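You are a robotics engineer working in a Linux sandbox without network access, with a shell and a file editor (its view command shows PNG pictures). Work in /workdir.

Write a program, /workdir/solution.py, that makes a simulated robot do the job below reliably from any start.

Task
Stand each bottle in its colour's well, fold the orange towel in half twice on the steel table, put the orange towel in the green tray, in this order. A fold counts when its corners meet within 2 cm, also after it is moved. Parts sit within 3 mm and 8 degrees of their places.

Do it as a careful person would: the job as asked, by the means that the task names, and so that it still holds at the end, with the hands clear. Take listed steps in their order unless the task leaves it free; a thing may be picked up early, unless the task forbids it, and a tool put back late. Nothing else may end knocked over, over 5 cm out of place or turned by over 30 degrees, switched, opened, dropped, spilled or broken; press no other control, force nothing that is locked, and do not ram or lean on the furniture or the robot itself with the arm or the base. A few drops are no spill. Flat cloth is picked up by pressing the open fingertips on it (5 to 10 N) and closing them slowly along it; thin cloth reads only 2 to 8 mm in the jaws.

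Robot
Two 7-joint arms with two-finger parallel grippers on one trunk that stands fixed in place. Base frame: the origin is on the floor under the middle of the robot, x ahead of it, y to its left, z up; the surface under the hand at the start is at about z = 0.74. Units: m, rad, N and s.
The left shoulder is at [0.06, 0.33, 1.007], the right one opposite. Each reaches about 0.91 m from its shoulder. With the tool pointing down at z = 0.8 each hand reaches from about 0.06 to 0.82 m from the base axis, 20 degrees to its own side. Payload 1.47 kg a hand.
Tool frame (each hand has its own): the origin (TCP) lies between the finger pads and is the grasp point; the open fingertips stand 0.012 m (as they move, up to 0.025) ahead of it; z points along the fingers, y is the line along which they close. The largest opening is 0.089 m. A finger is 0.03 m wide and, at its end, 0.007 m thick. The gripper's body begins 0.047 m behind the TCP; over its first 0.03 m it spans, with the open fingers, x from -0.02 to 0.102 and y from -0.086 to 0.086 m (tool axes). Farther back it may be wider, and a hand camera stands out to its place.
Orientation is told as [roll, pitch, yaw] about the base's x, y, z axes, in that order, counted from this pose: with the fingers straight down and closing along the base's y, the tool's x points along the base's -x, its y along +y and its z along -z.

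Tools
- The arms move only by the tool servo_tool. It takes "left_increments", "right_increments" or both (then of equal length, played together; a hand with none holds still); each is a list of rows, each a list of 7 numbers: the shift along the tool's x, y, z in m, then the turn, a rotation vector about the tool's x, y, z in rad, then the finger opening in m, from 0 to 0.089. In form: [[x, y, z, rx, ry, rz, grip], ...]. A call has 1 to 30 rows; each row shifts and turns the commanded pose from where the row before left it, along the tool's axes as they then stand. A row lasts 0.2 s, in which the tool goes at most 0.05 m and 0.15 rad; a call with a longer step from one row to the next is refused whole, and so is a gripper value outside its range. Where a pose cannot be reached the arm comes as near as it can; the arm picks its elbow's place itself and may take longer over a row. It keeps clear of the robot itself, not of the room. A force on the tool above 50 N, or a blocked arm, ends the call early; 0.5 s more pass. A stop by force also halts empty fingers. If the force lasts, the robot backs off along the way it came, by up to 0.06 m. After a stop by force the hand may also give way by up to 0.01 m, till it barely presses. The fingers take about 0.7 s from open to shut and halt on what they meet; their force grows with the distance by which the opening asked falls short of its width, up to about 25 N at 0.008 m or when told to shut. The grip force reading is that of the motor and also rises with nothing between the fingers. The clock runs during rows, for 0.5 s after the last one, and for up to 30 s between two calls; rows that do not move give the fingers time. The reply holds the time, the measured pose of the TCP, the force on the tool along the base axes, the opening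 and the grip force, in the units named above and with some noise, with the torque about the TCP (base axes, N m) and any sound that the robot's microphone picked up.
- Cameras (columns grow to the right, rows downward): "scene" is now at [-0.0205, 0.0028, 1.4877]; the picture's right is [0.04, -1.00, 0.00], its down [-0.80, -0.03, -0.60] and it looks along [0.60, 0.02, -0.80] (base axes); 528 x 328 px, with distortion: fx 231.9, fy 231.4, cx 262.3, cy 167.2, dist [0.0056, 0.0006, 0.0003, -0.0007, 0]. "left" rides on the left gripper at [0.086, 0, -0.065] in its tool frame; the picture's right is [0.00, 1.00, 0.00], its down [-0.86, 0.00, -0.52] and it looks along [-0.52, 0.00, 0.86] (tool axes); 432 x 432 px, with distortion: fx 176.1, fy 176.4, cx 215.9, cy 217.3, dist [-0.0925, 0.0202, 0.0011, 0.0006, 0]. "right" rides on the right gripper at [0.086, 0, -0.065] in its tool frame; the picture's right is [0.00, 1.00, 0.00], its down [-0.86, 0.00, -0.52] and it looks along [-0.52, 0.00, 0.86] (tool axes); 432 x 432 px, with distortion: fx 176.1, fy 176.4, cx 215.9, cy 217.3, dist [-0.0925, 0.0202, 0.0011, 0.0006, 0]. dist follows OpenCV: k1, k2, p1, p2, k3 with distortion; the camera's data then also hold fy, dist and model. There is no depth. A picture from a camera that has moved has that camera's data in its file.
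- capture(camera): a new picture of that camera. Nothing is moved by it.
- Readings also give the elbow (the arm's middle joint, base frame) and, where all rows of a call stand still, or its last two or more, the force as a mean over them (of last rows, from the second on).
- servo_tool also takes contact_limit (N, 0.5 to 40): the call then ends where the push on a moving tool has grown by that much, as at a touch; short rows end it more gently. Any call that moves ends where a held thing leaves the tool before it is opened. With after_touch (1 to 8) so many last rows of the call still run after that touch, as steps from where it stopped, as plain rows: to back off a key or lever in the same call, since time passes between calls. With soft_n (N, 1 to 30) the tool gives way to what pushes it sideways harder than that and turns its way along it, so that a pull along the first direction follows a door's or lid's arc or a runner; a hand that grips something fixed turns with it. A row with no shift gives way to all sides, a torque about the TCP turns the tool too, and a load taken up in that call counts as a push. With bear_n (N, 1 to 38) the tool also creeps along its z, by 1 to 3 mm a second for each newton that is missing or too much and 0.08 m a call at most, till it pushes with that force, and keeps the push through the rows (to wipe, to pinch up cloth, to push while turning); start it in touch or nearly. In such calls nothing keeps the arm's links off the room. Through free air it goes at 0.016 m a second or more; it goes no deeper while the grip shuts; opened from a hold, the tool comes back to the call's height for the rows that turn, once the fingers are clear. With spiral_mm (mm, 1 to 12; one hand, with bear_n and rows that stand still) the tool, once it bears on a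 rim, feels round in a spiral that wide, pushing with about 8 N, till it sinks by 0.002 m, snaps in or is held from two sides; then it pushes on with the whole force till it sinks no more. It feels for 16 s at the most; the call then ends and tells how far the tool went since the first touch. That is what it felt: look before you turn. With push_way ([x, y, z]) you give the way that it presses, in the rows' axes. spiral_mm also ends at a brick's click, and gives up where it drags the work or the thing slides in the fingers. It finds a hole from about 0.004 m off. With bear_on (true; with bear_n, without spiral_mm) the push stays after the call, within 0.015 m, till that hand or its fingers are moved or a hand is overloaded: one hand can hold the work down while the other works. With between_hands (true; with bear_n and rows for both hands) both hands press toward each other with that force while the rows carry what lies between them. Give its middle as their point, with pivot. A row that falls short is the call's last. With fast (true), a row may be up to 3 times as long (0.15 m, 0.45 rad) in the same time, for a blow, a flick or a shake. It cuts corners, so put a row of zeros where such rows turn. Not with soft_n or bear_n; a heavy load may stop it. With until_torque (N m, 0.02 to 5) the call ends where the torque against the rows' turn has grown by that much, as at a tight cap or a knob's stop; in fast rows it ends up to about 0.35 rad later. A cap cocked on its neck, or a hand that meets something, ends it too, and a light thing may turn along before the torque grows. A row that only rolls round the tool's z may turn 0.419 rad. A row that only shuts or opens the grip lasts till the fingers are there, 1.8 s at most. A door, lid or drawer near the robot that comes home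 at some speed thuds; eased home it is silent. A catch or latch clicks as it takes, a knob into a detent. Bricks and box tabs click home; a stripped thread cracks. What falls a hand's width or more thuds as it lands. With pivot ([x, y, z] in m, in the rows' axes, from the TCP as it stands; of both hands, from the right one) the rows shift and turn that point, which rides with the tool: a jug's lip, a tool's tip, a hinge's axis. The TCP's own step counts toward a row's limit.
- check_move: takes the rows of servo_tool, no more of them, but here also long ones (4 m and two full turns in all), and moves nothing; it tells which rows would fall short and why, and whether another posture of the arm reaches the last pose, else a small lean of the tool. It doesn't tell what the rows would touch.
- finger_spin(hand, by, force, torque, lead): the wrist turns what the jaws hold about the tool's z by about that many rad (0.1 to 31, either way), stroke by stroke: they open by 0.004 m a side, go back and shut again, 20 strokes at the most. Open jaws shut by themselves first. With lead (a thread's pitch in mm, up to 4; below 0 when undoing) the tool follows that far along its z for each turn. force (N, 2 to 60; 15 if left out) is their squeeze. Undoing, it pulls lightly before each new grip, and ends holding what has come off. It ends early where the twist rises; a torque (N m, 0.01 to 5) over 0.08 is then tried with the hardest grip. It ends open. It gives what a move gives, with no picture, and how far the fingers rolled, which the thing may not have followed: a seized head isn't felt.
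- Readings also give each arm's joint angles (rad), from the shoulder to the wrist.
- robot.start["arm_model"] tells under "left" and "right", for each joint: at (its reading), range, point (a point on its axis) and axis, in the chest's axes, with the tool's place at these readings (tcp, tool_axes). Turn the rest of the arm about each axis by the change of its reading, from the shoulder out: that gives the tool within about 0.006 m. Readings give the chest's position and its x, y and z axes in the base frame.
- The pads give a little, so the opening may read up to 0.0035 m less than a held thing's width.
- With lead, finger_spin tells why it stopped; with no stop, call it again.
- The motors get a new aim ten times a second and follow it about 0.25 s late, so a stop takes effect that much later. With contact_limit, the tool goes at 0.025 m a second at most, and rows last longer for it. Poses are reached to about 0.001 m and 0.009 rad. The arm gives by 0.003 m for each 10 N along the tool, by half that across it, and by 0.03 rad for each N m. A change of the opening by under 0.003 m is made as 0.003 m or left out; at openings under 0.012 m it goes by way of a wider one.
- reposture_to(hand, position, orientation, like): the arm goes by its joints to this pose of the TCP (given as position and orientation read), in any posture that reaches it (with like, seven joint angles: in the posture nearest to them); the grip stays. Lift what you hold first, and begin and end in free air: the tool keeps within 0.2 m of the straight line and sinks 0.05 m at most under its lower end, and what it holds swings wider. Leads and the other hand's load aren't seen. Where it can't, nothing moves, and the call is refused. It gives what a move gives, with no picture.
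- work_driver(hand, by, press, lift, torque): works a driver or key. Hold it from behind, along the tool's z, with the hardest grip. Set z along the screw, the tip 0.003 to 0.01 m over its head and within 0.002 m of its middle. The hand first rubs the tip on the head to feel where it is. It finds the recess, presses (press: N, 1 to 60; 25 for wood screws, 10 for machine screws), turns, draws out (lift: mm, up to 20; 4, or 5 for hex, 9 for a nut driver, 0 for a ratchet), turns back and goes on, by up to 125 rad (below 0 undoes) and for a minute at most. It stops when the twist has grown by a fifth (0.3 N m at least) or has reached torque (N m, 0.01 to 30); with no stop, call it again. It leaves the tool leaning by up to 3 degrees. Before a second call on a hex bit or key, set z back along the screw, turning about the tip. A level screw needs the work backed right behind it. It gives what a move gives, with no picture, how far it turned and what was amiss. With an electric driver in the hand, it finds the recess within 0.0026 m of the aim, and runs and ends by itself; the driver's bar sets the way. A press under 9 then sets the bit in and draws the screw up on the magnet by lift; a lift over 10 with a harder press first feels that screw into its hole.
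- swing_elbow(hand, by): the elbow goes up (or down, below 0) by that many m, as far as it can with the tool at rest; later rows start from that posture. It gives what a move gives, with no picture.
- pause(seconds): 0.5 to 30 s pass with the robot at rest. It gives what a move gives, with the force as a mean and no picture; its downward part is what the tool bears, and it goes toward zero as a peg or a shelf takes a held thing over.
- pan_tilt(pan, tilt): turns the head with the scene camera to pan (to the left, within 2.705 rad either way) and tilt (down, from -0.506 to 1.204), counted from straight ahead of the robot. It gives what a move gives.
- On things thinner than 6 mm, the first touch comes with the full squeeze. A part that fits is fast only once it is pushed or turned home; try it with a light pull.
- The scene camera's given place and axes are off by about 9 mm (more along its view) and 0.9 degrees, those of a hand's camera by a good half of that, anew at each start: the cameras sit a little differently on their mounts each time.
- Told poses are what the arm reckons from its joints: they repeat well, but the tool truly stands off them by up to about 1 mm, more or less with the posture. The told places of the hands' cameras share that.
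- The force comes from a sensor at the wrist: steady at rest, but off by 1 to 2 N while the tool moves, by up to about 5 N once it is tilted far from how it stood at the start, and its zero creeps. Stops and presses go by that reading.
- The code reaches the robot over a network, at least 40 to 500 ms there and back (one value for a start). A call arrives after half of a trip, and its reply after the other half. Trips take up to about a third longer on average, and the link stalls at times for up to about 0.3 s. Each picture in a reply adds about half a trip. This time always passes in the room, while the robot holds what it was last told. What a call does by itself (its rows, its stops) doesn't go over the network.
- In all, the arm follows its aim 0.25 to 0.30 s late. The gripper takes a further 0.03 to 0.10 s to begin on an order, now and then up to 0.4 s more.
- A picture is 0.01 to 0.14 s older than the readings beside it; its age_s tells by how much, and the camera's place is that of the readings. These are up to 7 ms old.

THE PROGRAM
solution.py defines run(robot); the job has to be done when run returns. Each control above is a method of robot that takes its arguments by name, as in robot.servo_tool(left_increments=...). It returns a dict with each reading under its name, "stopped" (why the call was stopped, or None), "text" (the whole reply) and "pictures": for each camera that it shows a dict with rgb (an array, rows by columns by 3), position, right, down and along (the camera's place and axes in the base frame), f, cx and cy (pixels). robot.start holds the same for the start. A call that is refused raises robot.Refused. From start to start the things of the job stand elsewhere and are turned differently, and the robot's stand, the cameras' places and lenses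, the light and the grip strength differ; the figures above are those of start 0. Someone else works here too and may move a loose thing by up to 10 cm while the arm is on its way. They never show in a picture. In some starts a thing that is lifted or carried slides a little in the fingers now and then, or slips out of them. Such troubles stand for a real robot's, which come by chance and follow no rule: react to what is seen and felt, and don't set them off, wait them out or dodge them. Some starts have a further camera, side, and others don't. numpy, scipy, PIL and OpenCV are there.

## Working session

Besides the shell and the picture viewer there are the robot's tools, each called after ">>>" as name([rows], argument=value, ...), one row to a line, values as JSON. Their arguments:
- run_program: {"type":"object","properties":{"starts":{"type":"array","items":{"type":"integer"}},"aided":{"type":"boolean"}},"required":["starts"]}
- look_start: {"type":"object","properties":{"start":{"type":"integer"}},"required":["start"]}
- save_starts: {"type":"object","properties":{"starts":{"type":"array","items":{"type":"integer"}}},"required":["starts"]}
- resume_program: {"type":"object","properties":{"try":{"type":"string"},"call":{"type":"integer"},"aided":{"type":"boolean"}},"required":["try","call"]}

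Start 0 reads:
clock: 0.0
left_position: [0.3713, 0.3453, 1.0757]
left_orientation: [-0.002, 0.0, 0.002]
left_ft_force: [0.0, 0.0, 0.0]
left_moment: [0.0, 0.0, 0.0]
left_width: 0.0888
left_gripper_force: 0.1
left_joint angles: [-0.899, -0.723, 0.572, 2.227, 0.368, 1.555, 2.688]
left_elbow: [-0.018, 0.1871, 1.256]
right_position: [0.461, -0.0345, 1.0074]
right_orientation: [-0.002, 0.0, 0.002]
right_ft_force: [0.0, 0.0, 0.0]
right_moment: [0.0, 0.0, 0.0]
right_width: 0.0888
right_gripper_force: 0.2
right_joint angles: [0.433, 0.075, 0.209, 1.838, -0.017, 1.232, -2.496]
right_elbow: [0.1219, -0.2891, 1.295]
chest position: [-0.0, 0.0001, 1.007]
chest axes: [[1.0, 0.0, 0.0], [0.0, 1.0, 0.0], [0.0, 0.0, 1.0]]
head pan, tilt: [0.035, 0.929]
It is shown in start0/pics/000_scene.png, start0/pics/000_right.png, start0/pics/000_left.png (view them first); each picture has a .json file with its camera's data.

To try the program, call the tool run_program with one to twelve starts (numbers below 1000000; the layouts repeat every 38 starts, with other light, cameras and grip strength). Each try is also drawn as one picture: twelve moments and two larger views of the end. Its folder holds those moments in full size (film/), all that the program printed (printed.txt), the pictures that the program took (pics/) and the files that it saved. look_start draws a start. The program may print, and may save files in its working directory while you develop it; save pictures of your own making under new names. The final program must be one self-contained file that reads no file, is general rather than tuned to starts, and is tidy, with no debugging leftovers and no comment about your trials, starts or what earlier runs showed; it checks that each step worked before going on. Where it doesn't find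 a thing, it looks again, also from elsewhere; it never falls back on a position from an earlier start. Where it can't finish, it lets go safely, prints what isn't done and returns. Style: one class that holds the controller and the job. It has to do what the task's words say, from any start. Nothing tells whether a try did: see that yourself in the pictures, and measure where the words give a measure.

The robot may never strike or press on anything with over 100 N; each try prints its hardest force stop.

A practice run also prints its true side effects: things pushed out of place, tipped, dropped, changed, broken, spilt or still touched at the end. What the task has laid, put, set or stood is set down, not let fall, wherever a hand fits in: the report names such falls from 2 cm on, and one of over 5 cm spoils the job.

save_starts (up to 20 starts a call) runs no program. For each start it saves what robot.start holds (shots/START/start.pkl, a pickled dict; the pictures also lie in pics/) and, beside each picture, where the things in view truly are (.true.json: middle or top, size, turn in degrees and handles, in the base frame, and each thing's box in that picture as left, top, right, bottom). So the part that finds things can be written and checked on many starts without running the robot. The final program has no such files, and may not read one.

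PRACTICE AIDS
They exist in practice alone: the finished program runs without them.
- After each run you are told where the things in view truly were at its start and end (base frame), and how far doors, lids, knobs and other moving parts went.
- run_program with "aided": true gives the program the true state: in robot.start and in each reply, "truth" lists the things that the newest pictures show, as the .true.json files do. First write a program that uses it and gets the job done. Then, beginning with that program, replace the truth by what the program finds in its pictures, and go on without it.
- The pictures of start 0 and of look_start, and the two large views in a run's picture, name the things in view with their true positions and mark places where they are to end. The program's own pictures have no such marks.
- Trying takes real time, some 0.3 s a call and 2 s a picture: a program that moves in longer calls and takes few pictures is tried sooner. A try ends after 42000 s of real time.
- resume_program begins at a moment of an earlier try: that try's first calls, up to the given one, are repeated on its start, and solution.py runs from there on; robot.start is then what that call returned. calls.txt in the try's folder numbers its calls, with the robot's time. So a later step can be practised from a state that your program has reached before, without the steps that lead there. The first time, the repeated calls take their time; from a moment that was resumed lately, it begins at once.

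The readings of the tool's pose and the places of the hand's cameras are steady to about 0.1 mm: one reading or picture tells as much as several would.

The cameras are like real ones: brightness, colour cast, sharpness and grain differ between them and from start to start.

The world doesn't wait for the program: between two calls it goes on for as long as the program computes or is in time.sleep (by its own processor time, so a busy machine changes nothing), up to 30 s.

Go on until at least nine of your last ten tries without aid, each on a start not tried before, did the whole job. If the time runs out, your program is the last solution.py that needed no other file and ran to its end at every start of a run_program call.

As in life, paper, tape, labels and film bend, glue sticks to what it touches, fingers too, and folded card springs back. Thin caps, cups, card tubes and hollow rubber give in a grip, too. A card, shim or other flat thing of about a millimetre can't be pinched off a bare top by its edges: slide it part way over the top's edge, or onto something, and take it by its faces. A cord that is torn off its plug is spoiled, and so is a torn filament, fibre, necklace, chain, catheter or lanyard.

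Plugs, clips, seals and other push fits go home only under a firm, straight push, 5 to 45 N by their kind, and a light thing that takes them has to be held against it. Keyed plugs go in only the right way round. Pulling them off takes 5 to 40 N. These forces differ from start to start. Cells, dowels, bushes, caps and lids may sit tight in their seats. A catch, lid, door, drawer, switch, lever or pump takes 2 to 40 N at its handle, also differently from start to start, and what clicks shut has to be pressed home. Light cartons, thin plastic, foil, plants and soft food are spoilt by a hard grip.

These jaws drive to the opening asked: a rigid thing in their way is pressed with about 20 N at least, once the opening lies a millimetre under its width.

```bash
cd /workdir && ls -laR . | head -50 && cat start0/pics/*.json && nproc && free -g && python3 -c "import numpy, scipy, cv2, PIL; print(numpy.__version__, scipy.__version__, cv2.__version__, PIL.__version__)"; python3 --version
```

```text
.:
total 16
drwxr-xr-x  4 agent agent 4096 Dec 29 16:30 .
drwxr-xr-x 22 root  root  4096 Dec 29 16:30 ..
drwxr-xr-x  2 agent agent 4096 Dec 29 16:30 pics
drwxr-xr-x  3 agent agent 4096 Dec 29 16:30 start0

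./pics:
total 8
drwxr-xr-x 2 agent agent 4096 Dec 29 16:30 .
drwxr-xr-x 4 agent agent 4096 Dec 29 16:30 ..

./start0:
total 12
drwxr-xr-x 3 agent agent 4096 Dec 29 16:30 .
drwxr-xr-x 4 agent agent 4096 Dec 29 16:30 ..
drwxr-xr-x 2 agent agent 4096 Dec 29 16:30 pics

./start0/pics:
total 760
drwxr-xr-x 2 agent agent   4096 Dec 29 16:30 .
drwxr-xr-x 3 agent agent   4096 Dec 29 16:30 ..
-rw-r--r-- 1 agent agent    272 Jan  1  1970 000_left.json
-rw-r--r-- 1 agent agent 239289 Jan  1  1970 000_left.png
-rw-r--r-- 1 agent agent    275 Jan  1  1970 000_right.json
-rw-r--r-- 1 agent agent 237868 Jan  1  1970 000_right.png
-rw-r--r-- 1 agent agent    276 Jan  1  1970 000_scene.json
-rw-r--r-- 1 agent agent 271986 Jan  1  1970 000_scene.png
{"position": [0.2843, 0.3449, 1.1402], "right": [-0.0002, 1.0, -0.002], "down": [0.8566, 0.0012, 0.516], "along": [0.516, -0.0016, -0.8566], "f": 176.1, "cx": 215.9, "cy": 217.3, "fy": 176.4, "dist": [-0.0925, 0.0202, 0.0011, 0.0006, 0], "model": "radial", "age_s": 0.109}{"position": [0.3738, -0.0354, 1.0719], "right": [-0.0006, 1.0, -0.0008], "down": [0.8564, 0.001, 0.5162], "along": [0.5162, -0.0003, -0.8564], "f": 176.1, "cx": 215.9, "cy": 217.3, "fy": 176.4, "dist": [-0.0925, 0.0202, 0.0011, 0.0006, 0], "model": "radial", "age_s": 0.113}{"position": [-0.0205, 0.0028, 1.4877], "right": [0.0352, -0.9994, 0.0], "down": [-0.8003, -0.0282, -0.599], "along": [0.5986, 0.0211, -0.8008], "f": 231.9, "cx": 262.3, "cy": 167.2, "fy": 231.4, "dist": [0.0056, 0.0006, 0.0003, -0.0007, 0], "model": "radial", "age_s": 0.116}2
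               total        used        free      shared  buff/cache   available
Mem:               3           0           3           0           0           3
Swap:              0           0           0
2.3.5 1.16.1 4.12.0 12.3.0
Python 3.13.15
```

View /workdir/start0/pics/000_scene.png

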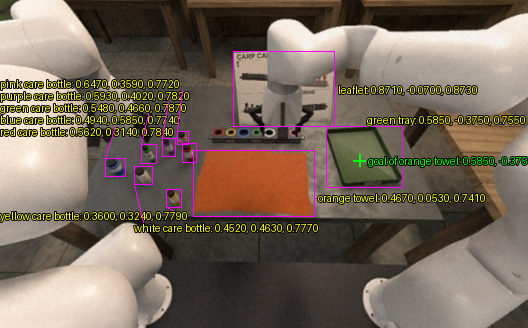

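View /workdir/start0/pics/000_right.png

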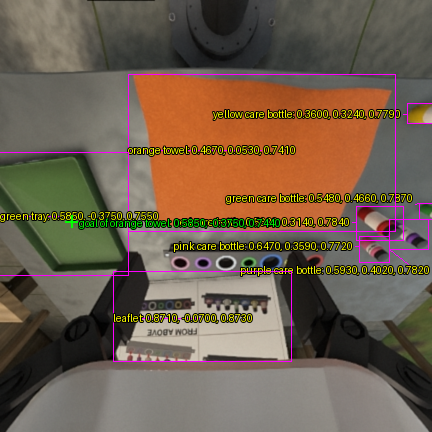

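View /workdir/start0/pics/000_left.png

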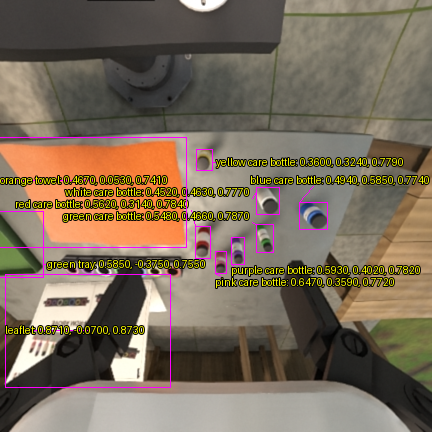

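>>> save_starts(starts=[0,1,2,3,4,5,6,7,8,9,10,11,12,13,14,15,16,17,18,19])

```text
shots/0: start.pkl, pics/000_scene.true.json, pics/000_right.true.json, pics/000_left.true.json
shots/1: start.pkl, pics/000_scene.true.json, pics/000_right.true.json, pics/000_left.true.json
shots/2: start.pkl, pics/000_scene.true.json, pics/000_right.true.json, pics/000_left.true.json
shots/3: start.pkl, pics/000_scene.true.json, pics/000_right.true.json, pics/000_left.true.json, pics/000_side.true.json
shots/4: start.pkl, pics/000_scene.true.json, pics/000_right.true.json, pics/000_left.true.json
shots/5: start.pkl, pics/000_scene.true.json, pics/000_right.true.json, pics/000_left.true.json
shots/6: start.pkl, pics/000_scene.true.json, pics/000_right.true.json, pics/000_left.true.json
shots/7: start.pkl, pics/000_scene.true.json, pics/000_right.true.json, pics/000_left.true.json
shots/8: start.pkl, pics/000_scene.true.json, pics/000_right.true.json, pics/000_left.true.json
shots/9: start.pkl, pics/000_scene.true.json, pics/000_right.true.json, pics/000_left.true.json
shots/10: start.pkl, pics/000_scene.true.json, pics/000_right.true.json, pics/000_left.true.json
shots/11: start.pkl, pics/000_scene.true.json, pics/000_right.true.json, pics/000_left.true.json
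shots/12: start.pkl, pics/000_scene.true.json, pics/000_right.true.json, pics/000_left.true.json
shots/13: start.pkl, pics/000_scene.true.json, pics/000_right.true.json, pics/000_left.true.json, pics/000_side.true.json
shots/14: start.pkl, pics/000_scene.true.json, pics/000_right.true.json, pics/000_left.true.json
shots/15: start.pkl, pics/000_scene.true.json, pics/000_right.true.json, pics/000_left.true.json
shots/16: start.pkl, pics/000_scene.true.json, pics/000_right.true.json, pics/000_left.true.json
shots/17: start.pkl, pics/000_scene.true.json, pics/000_right.true.json, pics/000_left.true.json
shots/18: start.pkl, pics/000_scene.true.json, pics/000_right.true.json, pics/000_left.true.json
shots/19: start.pkl, pics/000_scene.true.json, pics/000_right.true.json, pics/000_left.true.json
```

>>> look_start(start=1)

```text
clock: 0.0
left_position: [0.4692, 0.2557, 1.0226]
left_orientation: [0.0, -0.001, 0.0]
left_ft_force: [0.0, 0.0, 0.0]
left_moment: [0.0, 0.0, 0.0]
left_width: 0.0887
left_gripper_force: 0.0
left_joint angles: [1.497, -0.548, -1.075, 2.079, -0.489, 1.372, -2.546]
left_elbow: [0.097, 0.4641, 1.2698]
right_position: [0.3696, -0.1291, 1.0829]
right_orientation: [0.0, 0.0, 0.0]
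right_ft_force: [0.0, 0.0, 0.0]
right_moment: [0.0, 0.0, 0.0]
right_width: 0.0887
right_gripper_force: 0.1
right_joint angles: [1.054, -0.403, -0.382, 2.072, -0.148, 1.449, -2.423]
right_elbow: [0.0419, -0.4009, 1.2959]
chest position: [0.0002, 0.0, 1.0069]
chest axes: [[1.0, -0.0004, 0.0], [0.0004, 1.0, 0.0], [0.0, 0.0, 1.0]]
head pan, tilt: [-0.117, 0.946]
pictures: runs/002_start1/pics/000_scene.png, runs/002_start1/pics/000_right.png, runs/002_start1/pics/000_left.png
```

>>> save_starts(starts=[20,21,22,23,24,25,26,27,28,29,30,31,32,33,34,35,36,37])

```text
shots/20: start.pkl, pics/000_scene.true.json, pics/000_right.true.json, pics/000_left.true.json
shots/21: start.pkl, pics/000_scene.true.json, pics/000_right.true.json, pics/000_left.true.json
shots/22: start.pkl, pics/000_scene.true.json, pics/000_right.true.json, pics/000_left.true.json
shots/23: start.pkl, pics/000_scene.true.json, pics/000_right.true.json, pics/000_left.true.json
shots/24: start.pkl, pics/000_scene.true.json, pics/000_right.true.json, pics/000_left.true.json
shots/25: start.pkl, pics/000_scene.true.json, pics/000_right.true.json, pics/000_left.true.json
shots/26: start.pkl, pics/000_scene.true.json, pics/000_right.true.json, pics/000_left.true.json
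shots/27: start.pkl, pics/000_scene.true.json, pics/000_right.true.json, pics/000_left.true.json
shots/28: start.pkl, pics/000_scene.true.json, pics/000_right.true.json, pics/000_left.true.json
shots/29: start.pkl, pics/000_scene.true.json, pics/000_right.true.json, pics/000_left.true.json
shots/30: start.pkl, pics/000_scene.true.json, pics/000_right.true.json, pics/000_left.true.json
shots/31: start.pkl, pics/000_scene.true.json, pics/000_right.true.json, pics/000_left.true.json
shots/32: start.pkl, pics/000_scene.true.json, pics/000_right.true.json, pics/000_left.true.json
shots/33: start.pkl, pics/000_scene.true.json, pics/000_right.true.json, pics/000_left.true.json, pics/000_side.true.json
shots/34: start.pkl, pics/000_scene.true.json, pics/000_right.true.json, pics/000_left.true.json
shots/35: start.pkl, pics/000_scene.true.json, pics/000_right.true.json, pics/000_left.true.json
shots/36: start.pkl, pics/000_scene.true.json, pics/000_right.true.json, pics/000_left.true.json, pics/000_side.true.json
shots/37: start.pkl, pics/000_scene.true.json, pics/000_right.true.json, pics/000_left.true.json
```

```bash
cd /workdir && ls -R shots/0 shots/3 runs; cat shots/0/pics/000_scene.true.json; echo; python3 -c "
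import pickle
d=pickle.load(open('shots/3/start.pkl','rb'))
for k,v in d.items():
    if k=='pictures':
        for c,p in v.items():
            print(c,{kk:(vv if kk!='rgb' else (vv.shape,vv.dtype)) for kk,vv in p.items()})
    else: print(k,repr(v))
"
```

```text
runs:
002_start1

runs/002_start1:
pics

runs/002_start1/pics:
000_left.json
000_left.png
000_right.json
000_right.png
000_scene.json
000_scene.png

shots/0:
pics
start.pkl

shots/0/pics:
000_left.json
000_left.png
000_left.true.json
000_right.json
000_right.png
000_right.true.json
000_scene.json
000_scene.png
000_scene.true.json

shots/3:
pics
start.pkl

shots/3/pics:
000_left.json
000_left.png
000_left.true.json
000_right.json
000_right.png
000_right.true.json
000_scene.json
000_scene.png
000_scene.true.json
000_side.json
000_side.png
000_side.true.json
{"time_s": 0.0, "things": [{"name": "red care bottle", "centre": [0.562, 0.314, 0.784], "size": [0.032, 0.032, 0.089], "yaw": 152.0, "tilt": 0, "foot_top_z": [0.74, 0.829], "box": [182, 143, 196, 162]}, {"name": "yellow care bottle", "centre": [0.36, 0.324, 0.779], "size": [0.027, 0.027, 0.079], "yaw": -174.0, "tilt": 0, "foot_top_z": [0.74, 0.819], "box": [166, 189, 181, 207]}, {"name": "blue care bottle", "centre": [0.494, 0.585, 0.774], "size": [0.04, 0.04, 0.069], "yaw": 47.0, "tilt": 0, "foot_top_z": [0.74, 0.809], "box": [105, 158, 125, 176]}, {"name": "green care bottle", "centre": [0.548, 0.466, 0.787], "size": [0.022, 0.022, 0.094], "yaw": -67.0, "tilt": 0, "foot_top_z": [0.74, 0.834], "box": [141, 144, 156, 163]}, {"name": "white care bottle", "centre": [0.452, 0.463, 0.777], "size": [0.035, 0.035, 0.074], "yaw": -168.0, "tilt": 0, "foot_top_z": [0.74, 0.814], "box": [134, 166, 152, 184]}, {"name": "purple care bottle", "centre": [0.593, 0.402, 0.782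], "size": [0.025, 0.025, 0.084], "yaw": -5.0, "tilt": 0, "foot_top_z": [0.74, 0.824], "box": [162, 138, 175, 156]}, {"name": "pink care bottle", "centre": [0.647, 0.359, 0.772], "size": [0.03, 0.03, 0.064], "yaw": -6.0, "tilt": 0, "foot_top_z": [0.74, 0.804], "box": [177, 131, 188, 144]}, {"name": "orange towel", "centre": [0.467, 0.053, 0.741], "corners": [[0.318, -0.161, 0.741], [0.599, -0.164, 0.741], [0.609, 0.258, 0.741], [0.329, 0.261, 0.741]], "top_z": 0.742, "own_corners": [[0.318, -0.161, 0.741], [0.599, -0.164, 0.741], [0.609, 0.258, 0.741], [0.329, 0.261, 0.741]], "lies_open": 1.0, "box": [193, 150, 314, 216]}, {"name": "steel table", "top": [0.69, 0.05, 0.74], "size": [1.24, 0.7], "yaw": -90.0}, {"name": "tray", "top": [0.585, -0.375, 0.744], "size": [0.214, 0.274], "yaw": -84.0}, {"name": "leaflet", "centre": [0.871, -0.07, 0.873], "size": [0.42, 0.193, 0.265], "yaw": -85.0, "tilt": 0, "foot_top_z": [0.74, 1.005], "box": [233, 51, 334, 126]}, {"name": "green tray", "centre": [0.585, -0.375, 0.755], "size": [0.22, 0.28, 0.03], "yaw": -84.0, "tilt": 0, "foot_top_z": [0.74, 0.77], "box": [326, 126, 402, 187]}]}
stopped None
text 'clock: 0.0\nleft_position: [0.3685, 0.2795, 1.0941]\nleft_orientation: [0.004, 0.0, 0.0]\nleft_ft_force: [0.0, 0.0, 0.0]\nleft_moment: [0.0, 0.0, 0.0]\nleft_width: 0.0888\nleft_gripper_force: 0.0\nleft_joint angles: [1.096, -0.738, -0.602, 2.161, -0.393, 1.621, -2.538]\nleft_elbow: [0.011, 0.49, 1.2532]\nright_position: [0.3768, -0.1069, 1.0905]\nright_orientation: [0.0, 0.0, 0.0]\nright_ft_force: [0.0, 0.0, 0.0]\nright_moment: [0.0, 0.0, 0.0]\nright_width: 0.0888\nright_gripper_force: 0.0\nright_joint angles: [0.871, -0.314, -0.213, 1.998, -0.066, 1.45, -2.466]\nright_elbow: [0.0419, -0.3691, 1.302]\nchest position: [-0.0001, 0.0, 1.007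]\nchest axes: [[1.0, 0.0, 0.0], [0.0, 1.0, 0.0], [0.0, 0.0, 1.0]]\nhead pan, tilt: [-0.087, 0.948]'
clock 0.0
left_position [0.3685, 0.2795, 1.0941]
left_orientation [0.004, 0.0, 0.0]
left_ft_force [0.0, 0.0, 0.0]
left_moment [0.0, 0.0, 0.0]
left_width 0.0888
left_gripper_force 0.0
left_joint angles [1.096, -0.738, -0.602, 2.161, -0.393, 1.621, -2.538]
left_elbow [0.011, 0.49, 1.2532]
right_position [0.3768, -0.1069, 1.0905]
right_orientation [0.0, 0.0, 0.0]
right_ft_force [0.0, 0.0, 0.0]
right_moment [0.0, 0.0, 0.0]
right_width 0.0888
right_gripper_force 0.0
right_joint angles [0.871, -0.314, -0.213, 1.998, -0.066, 1.45, -2.466]
right_elbow [0.0419, -0.3691, 1.302]
chest position [-0.0001, 0.0, 1.007]
chest axes [[1.0, 0.0, 0.0], [0.0, 1.0, 0.0], [0.0, 0.0, 1.0]]
head pan, tilt [-0.087, 0.948]
scene {'position': array([-0.022 , -0.0071,  1.4861]), 'right': array([-0.0879, -0.9961,  0.    ]), 'down': array([-0.8086,  0.0714, -0.584 ]), 'along': array([ 0.5817, -0.0513, -0.8118]), 'f': 254.1, 'cx': 262.3, 'cy': 167.2, 'fy': 253.6, 'dist': array([ 0.0056,  0.0006,  0.0003, -0.0007,  0.    ]), 'model': 'radial', 'age_s': 0.054, 'rgb': ((328, 528, 3), dtype('uint8'))}
right {'position': array([ 0.2893, -0.1073,  1.1551]), 'right': array([2.0e-04, 1.0e+00, 1.5e-03]), 'down': array([ 0.8564, -0.001 ,  0.5163]), 'along': array([ 0.5163,  0.0013, -0.8564]), 'f': 176.1, 'cx': 215.9, 'cy': 217.3, 'fy': 176.4, 'dist': array([-0.0925,  0.0202,  0.0011,  0.0006,  0.    ]), 'model': 'radial', 'age_s': 0.021, 'rgb': ((432, 432, 3), dtype('uint8'))}
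left {'position': array([0.2813, 0.2794, 1.1586]), 'right': array([7.0e-04, 1.0e+00, 3.9e-03]), 'down': array([ 0.857 , -0.0027,  0.5153]), 'along': array([ 0.5153,  0.003 , -0.857 ]), 'f': 176.1, 'cx': 215.9, 'cy': 217.3, 'fy': 176.4, 'dist': array([-0.0925,  0.0202,  0.0011,  0.0006,  0.    ]), 'model': 'radial', 'age_s': 0.029, 'rgb': ((432, 432, 3), dtype('uint8'))}
side {'position': array([ 2.0467, -1.0906,  2.2688]), 'right': array([0.546 , 0.8378, 0.    ]), 'down': array([ 0.5023, -0.3274, -0.8003]), 'along': array([-0.6705,  0.437 , -0.5996]), 'f': 901.2, 'cx': 328.0, 'cy': 328.0, 'age_s': 0.061, 'rgb': ((656, 656, 3), dtype('uint8'))}
arm_model {'left': {'at': [1.09554, -0.7381, -0.60179, 2.16159, -0.39322, 1.62176, -2.53701], 'range': [[-3.05433, 3.05433], [-2.02458, 2.05949], [-3.05433, 3.05433], [-0.05236, 3.15905], [-3.05433, 3.05433], [-1.65806, 3.10669], [-3.05433, 3.05433]], 'point': [[0.06, 0.33, 0.0], [0.06, 0.33, 0.0], [-0.0302, 0.5053, 0.2167], [0.0109, 0.4904, 0.2459], [0.3061, 0.3221, 0.3341], [0.3061, 0.3221, 0.3341], [0.3685, 0.2791, 0.2369]], 'axis': [[0.0, 0.0, -1.0], [0.8891, 0.4576, 0.0], [0.3079, -0.5983, -0.7397], [0.5413, 0.7496, -0.3809], [-0.8213, 0.5684, -0.0486], [0.569, 0.8224, 0.0019], [0.0008, -0.0028, 1.0]], 'slides': [False, False, False, False, False, False, False], 'tcp': [0.3684, 0.2795, 0.0871], 'tool_axes': [[-1.0, 0.0006, 0.0008], [0.0006, 1.0, 0.0028], [-0.0008, 0.0028, -1.0]]}, 'right': {'at': [0.87057, -0.31398, -0.21328, 1.99858, -0.06597, 1.45037, -2.46598], 'range': [[-3.05433, 3.05433], [-2.02458, 2.05949], [-3.05433, 3.05433], [-0.05236, 3.15905], [-3.05433, 3.05433], [-1.65806, 3.10669], [-3.05433, 3.05433]], 'point': [[0.06, -0.33, 0.0], [0.06, -0.33, 0.0], [0.0017, -0.3992, 0.2787], [0.0416, -0.369, 0.2945], [0.3174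, -0.1547, 0.3302], [0.3174, -0.1547, 0.3302], [0.3768, -0.1071, 0.2333]], 'axis': [[0.0, 0.0, 1.0], [-0.7647, 0.6444, 0.0], [-0.1991, -0.2362, 0.9511], [-0.6177, 0.7837, 0.0654], [0.7749, 0.6207, -0.1199], [-0.6252, 0.7805, -0.0001], [0.0002, 0.0001, -1.0]], 'slides': [False, False, False, False, False, False, False], 'tcp': [0.3768, -0.1071, 0.0835], 'tool_axes': [[-1.0, 0.0002, -0.0002], [0.0002, 1.0, 0.0001], [0.0002, 0.0001, -1.0]]}}
```

```bash
cd /workdir && mkdir -p dev && cat > dev/mont.py <<'E'
import pickle,cv2,numpy as np,sys
def load(s): return pickle.load(open(f'/workdir/shots/{s}/start.pkl','rb'))
for b in range(0,38,12):
    ims=[]
    for s in range(b,min(b+12,38)):
        im=load(s)['pictures']['scene']['rgb'][:,:,::-1].copy()
        cv2.putText(im,str(s),(5,20),0,0.7,(0,255,255),2)
        ims.append(im)
    while len(ims)%3: ims.append(np.zeros_like(ims[0]))
    cv2.imwrite(f'/workdir/dev/scene_{b}.png',np.vstack([np.hstack(ims[i:i+3]) for i in range(0,len(ims),3)]))
E
python3 dev/mont.py; python3 - <<'E'
import json
for s in range(38):
    th={}
    for c in ['scene','left','right']:
        for t in json.load(open(f'/workdir/shots/{s}/pics/000_{c}.true.json'))['things']: th[t['name']]=t
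    print('==',s)
    for n,t in th.items():
        if 'bottle' in n: print('  ',n.split()[0],t['centre'][:2],t['size'][1:],end=';')
    print()
    for n,t in th.items():
        if 'bottle' not in n: print('   ',n,{k:v for k,v in t.items() if k not in('name','box','own_corners','tilt','foot_top_z')})
    if s>7: break
E
```

```text
== 0
   red [0.562, 0.314] [0.032, 0.089];   yellow [0.36, 0.324] [0.027, 0.079];   blue [0.494, 0.585] [0.04, 0.069];   green [0.548, 0.466] [0.022, 0.094];   white [0.452, 0.463] [0.035, 0.074];   purple [0.593, 0.402] [0.025, 0.084];   pink [0.647, 0.359] [0.03, 0.064];
    orange towel {'centre': [0.467, 0.053, 0.741], 'corners': [[0.318, -0.161, 0.741], [0.599, -0.164, 0.741], [0.609, 0.258, 0.741], [0.329, 0.261, 0.741]], 'top_z': 0.742, 'lies_open': 1.0}
    steel table {'top': [0.69, 0.05, 0.74], 'size': [1.24, 0.7], 'yaw': -90.0}
    tray {'top': [0.585, -0.375, 0.744], 'size': [0.214, 0.274], 'yaw': -84.0}
    leaflet {'centre': [0.871, -0.07, 0.873], 'size': [0.42, 0.193, 0.265], 'yaw': -85.0}
    green tray {'centre': [0.585, -0.375, 0.755], 'size': [0.22, 0.28, 0.03], 'yaw': -84.0}
== 1
   red [0.506, 0.213] [0.032, 0.089];   yellow [0.39, 0.247] [0.027, 0.079];   blue [0.655, 0.364] [0.04, 0.069];   green [0.507, 0.336] [0.022, 0.094];   white [0.66, 0.244] [0.035, 0.074];   purple [0.505, 0.413] [0.025, 0.084];   pink [0.487, 0.523] [0.03, 0.064];
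    orange towel {'centre': [0.527, -0.058, 0.742], 'corners': [[0.384, -0.275, 0.741], [0.661, -0.269, 0.752], [0.652, 0.148, 0.766], [0.386, 0.146, 0.741]], 'top_z': 0.769, 'lies_open': 0.97}
    steel table {'top': [0.69, -0.05, 0.74], 'size': [1.24, 0.7], 'yaw': -90.0}
    tray {'top': [0.636, -0.463, 0.744], 'size': [0.214, 0.274], 'yaw': -74.0}
== 2
   red [0.516, 0.576] [0.032, 0.089];   yellow [0.365, 0.363] [0.027, 0.079];   blue [0.608, 0.481] [0.04, 0.069];   green [0.581, 0.343] [0.022, 0.094];   white [0.385, 0.492] [0.035, 0.074];   purple [0.407, 0.311] [0.025, 0.084];   pink [0.547, 0.421] [0.03, 0.064];
    orange towel {'centre': [0.515, 0.014, 0.741], 'corners': [[0.369, -0.202, 0.741], [0.648, -0.199, 0.741], [0.654, 0.216, 0.746], [0.375, 0.221, 0.741]], 'top_z': 0.758, 'lies_open': 1.0}
    steel table {'top': [0.69, 0.0, 0.74], 'size': [1.24, 0.7], 'yaw': -90.0}
    tray {'top': [0.576, -0.376, 0.744], 'size': [0.214, 0.274], 'yaw': -68.0}
== 3
   red [0.512, 0.425] [0.032, 0.089];   yellow [0.681, 0.417] [0.027, 0.079];   blue [0.614, 0.488] [0.04, 0.069];   green [0.412, 0.203] [0.022, 0.094];   white [0.505, 0.518] [0.035, 0.074];   purple [0.527, 0.277] [0.025, 0.084];   pink [0.378, 0.285] [0.03, 0.064];
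    orange towel {'centre': [0.508, -0.056, 0.741], 'corners': [[0.366, -0.274, 0.741], [0.647, -0.268, 0.741], [0.645, 0.152, 0.741], [0.365, 0.149, 0.741]], 'top_z': 0.742, 'lies_open': 1.0}
    steel table {'top': [0.69, -0.05, 0.74], 'size': [1.24, 0.7], 'yaw': -90.0}
    tray {'top': [0.596, -0.48, 0.744], 'size': [0.214, 0.274], 'yaw': -111.0}
== 4
   red [0.672, 0.308] [0.032, 0.089];   yellow [0.452, 0.258] [0.027, 0.079];   blue [0.461, 0.418] [0.04, 0.069];   green [0.399, 0.262] [0.022, 0.094];   white [0.67, 0.394] [0.035, 0.074];   purple [0.554, 0.255] [0.025, 0.084];   pink [0.562, 0.424] [0.03, 0.064];
    orange towel {'centre': [0.552, 0.018, 0.741], 'corners': [[0.408, -0.199, 0.741], [0.688, -0.196, 0.741], [0.689, 0.226, 0.741], [0.409, 0.223, 0.741]], 'top_z': 0.742, 'lies_open': 1.0}
    steel table {'top': [0.74, 0.0, 0.74], 'size': [1.24, 0.7], 'yaw': -90.0}
    tray {'top': [0.613, -0.395, 0.744], 'size': [0.214, 0.274], 'yaw': -94.0}
    green tray {'centre': [0.613, -0.395, 0.755], 'size': [0.22, 0.28, 0.03], 'yaw': -94.0}
== 5
   red [0.36, 0.117] [0.032, 0.089];   yellow [0.414, 0.364] [0.027, 0.079];   blue [0.594, 0.137] [0.04, 0.069];   green [0.534, 0.198] [0.022, 0.094];   white [0.512, 0.359] [0.035, 0.074];   purple [0.407, 0.279] [0.025, 0.084];   pink [0.433, 0.122] [0.03, 0.064];
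    orange towel {'centre': [0.51, -0.153, 0.741], 'corners': [[0.632, -0.373, 0.741], [0.652, 0.043, 0.763], [0.382, 0.061, 0.741], [0.353, -0.36, 0.741]], 'top_z': 0.763, 'lies_open': 1.0}
    steel table {'top': [0.69, -0.15, 0.74], 'size': [1.24, 0.7], 'yaw': -90.0}
    tray {'top': [0.52, -0.542, 0.744], 'size': [0.214, 0.274], 'yaw': -70.0}
== 6
   red [0.735, 0.216] [0.032, 0.089];   yellow [0.667, 0.52] [0.027, 0.079];   blue [0.485, 0.249] [0.04, 0.069];   green [0.642, 0.351] [0.022, 0.094];   white [0.507, 0.508] [0.035, 0.074];   purple [0.595, 0.222] [0.025, 0.084];   pink [0.653, 0.436] [0.03, 0.064];
    orange towel {'centre': [0.574, -0.036, 0.741], 'corners': [[0.435, -0.256, 0.741], [0.715, -0.247, 0.741], [0.706, 0.175, 0.741], [0.426, 0.166, 0.741]], 'top_z': 0.742, 'lies_open': 1.0}
    steel table {'top': [0.79, -0.05, 0.74], 'size': [1.24, 0.7], 'yaw': -90.0}
    tray {'top': [0.715, -0.421, 0.744], 'size': [0.214, 0.274], 'yaw': -92.0}
== 7
   red [0.383, 0.249] [0.032, 0.089];   yellow [0.453, 0.248] [0.027, 0.079];   blue [0.342, 0.434] [0.04, 0.069];   green [0.572, 0.346] [0.022, 0.094];   white [0.618, 0.255] [0.035, 0.074];   purple [0.515, 0.266] [0.025, 0.084];   pink [0.497, 0.452] [0.03, 0.064];
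    orange towel {'centre': [0.501, -0.027, 0.741], 'corners': [[0.369, -0.252, 0.741], [0.648, -0.234, 0.741], [0.627, 0.188, 0.741], [0.347, 0.17, 0.741]], 'top_z': 0.742, 'lies_open': 1.0}
    steel table {'top': [0.69, -0.05, 0.74], 'size': [1.24, 0.7], 'yaw': -90.0}
    tray {'top': [0.544, -0.404, 0.744], 'size': [0.214, 0.274], 'yaw': -97.0}
    green tray {'centre': [0.544, -0.404, 0.755], 'size': [0.22, 0.28, 0.03], 'yaw': -97.0}
== 8
   red [0.402, 0.22] [0.032, 0.089];   yellow [0.582, 0.204] [0.027, 0.079];   blue [0.432, 0.465] [0.04, 0.069];   green [0.557, 0.276] [0.022, 0.094];   white [0.354, 0.308] [0.035, 0.074];   purple [0.603, 0.325] [0.025, 0.084];   pink [0.532, 0.42] [0.03, 0.064];
    orange towel {'centre': [0.548, -0.03, 0.747], 'corners': [[0.419, -0.255, 0.741], [0.688, -0.236, 0.771], [0.673, 0.18, 0.76], [0.397, 0.166, 0.741]], 'top_z': 0.779, 'lies_open': 1.0}
    steel table {'top': [0.69, -0.05, 0.74], 'size': [1.24, 0.7], 'yaw': -90.0}
    tray {'top': [0.511, -0.453, 0.744], 'size': [0.214, 0.274], 'yaw': -86.0}
    green tray {'centre': [0.511, -0.453, 0.755], 'size': [0.22, 0.28, 0.03], 'yaw': -86.0}
```

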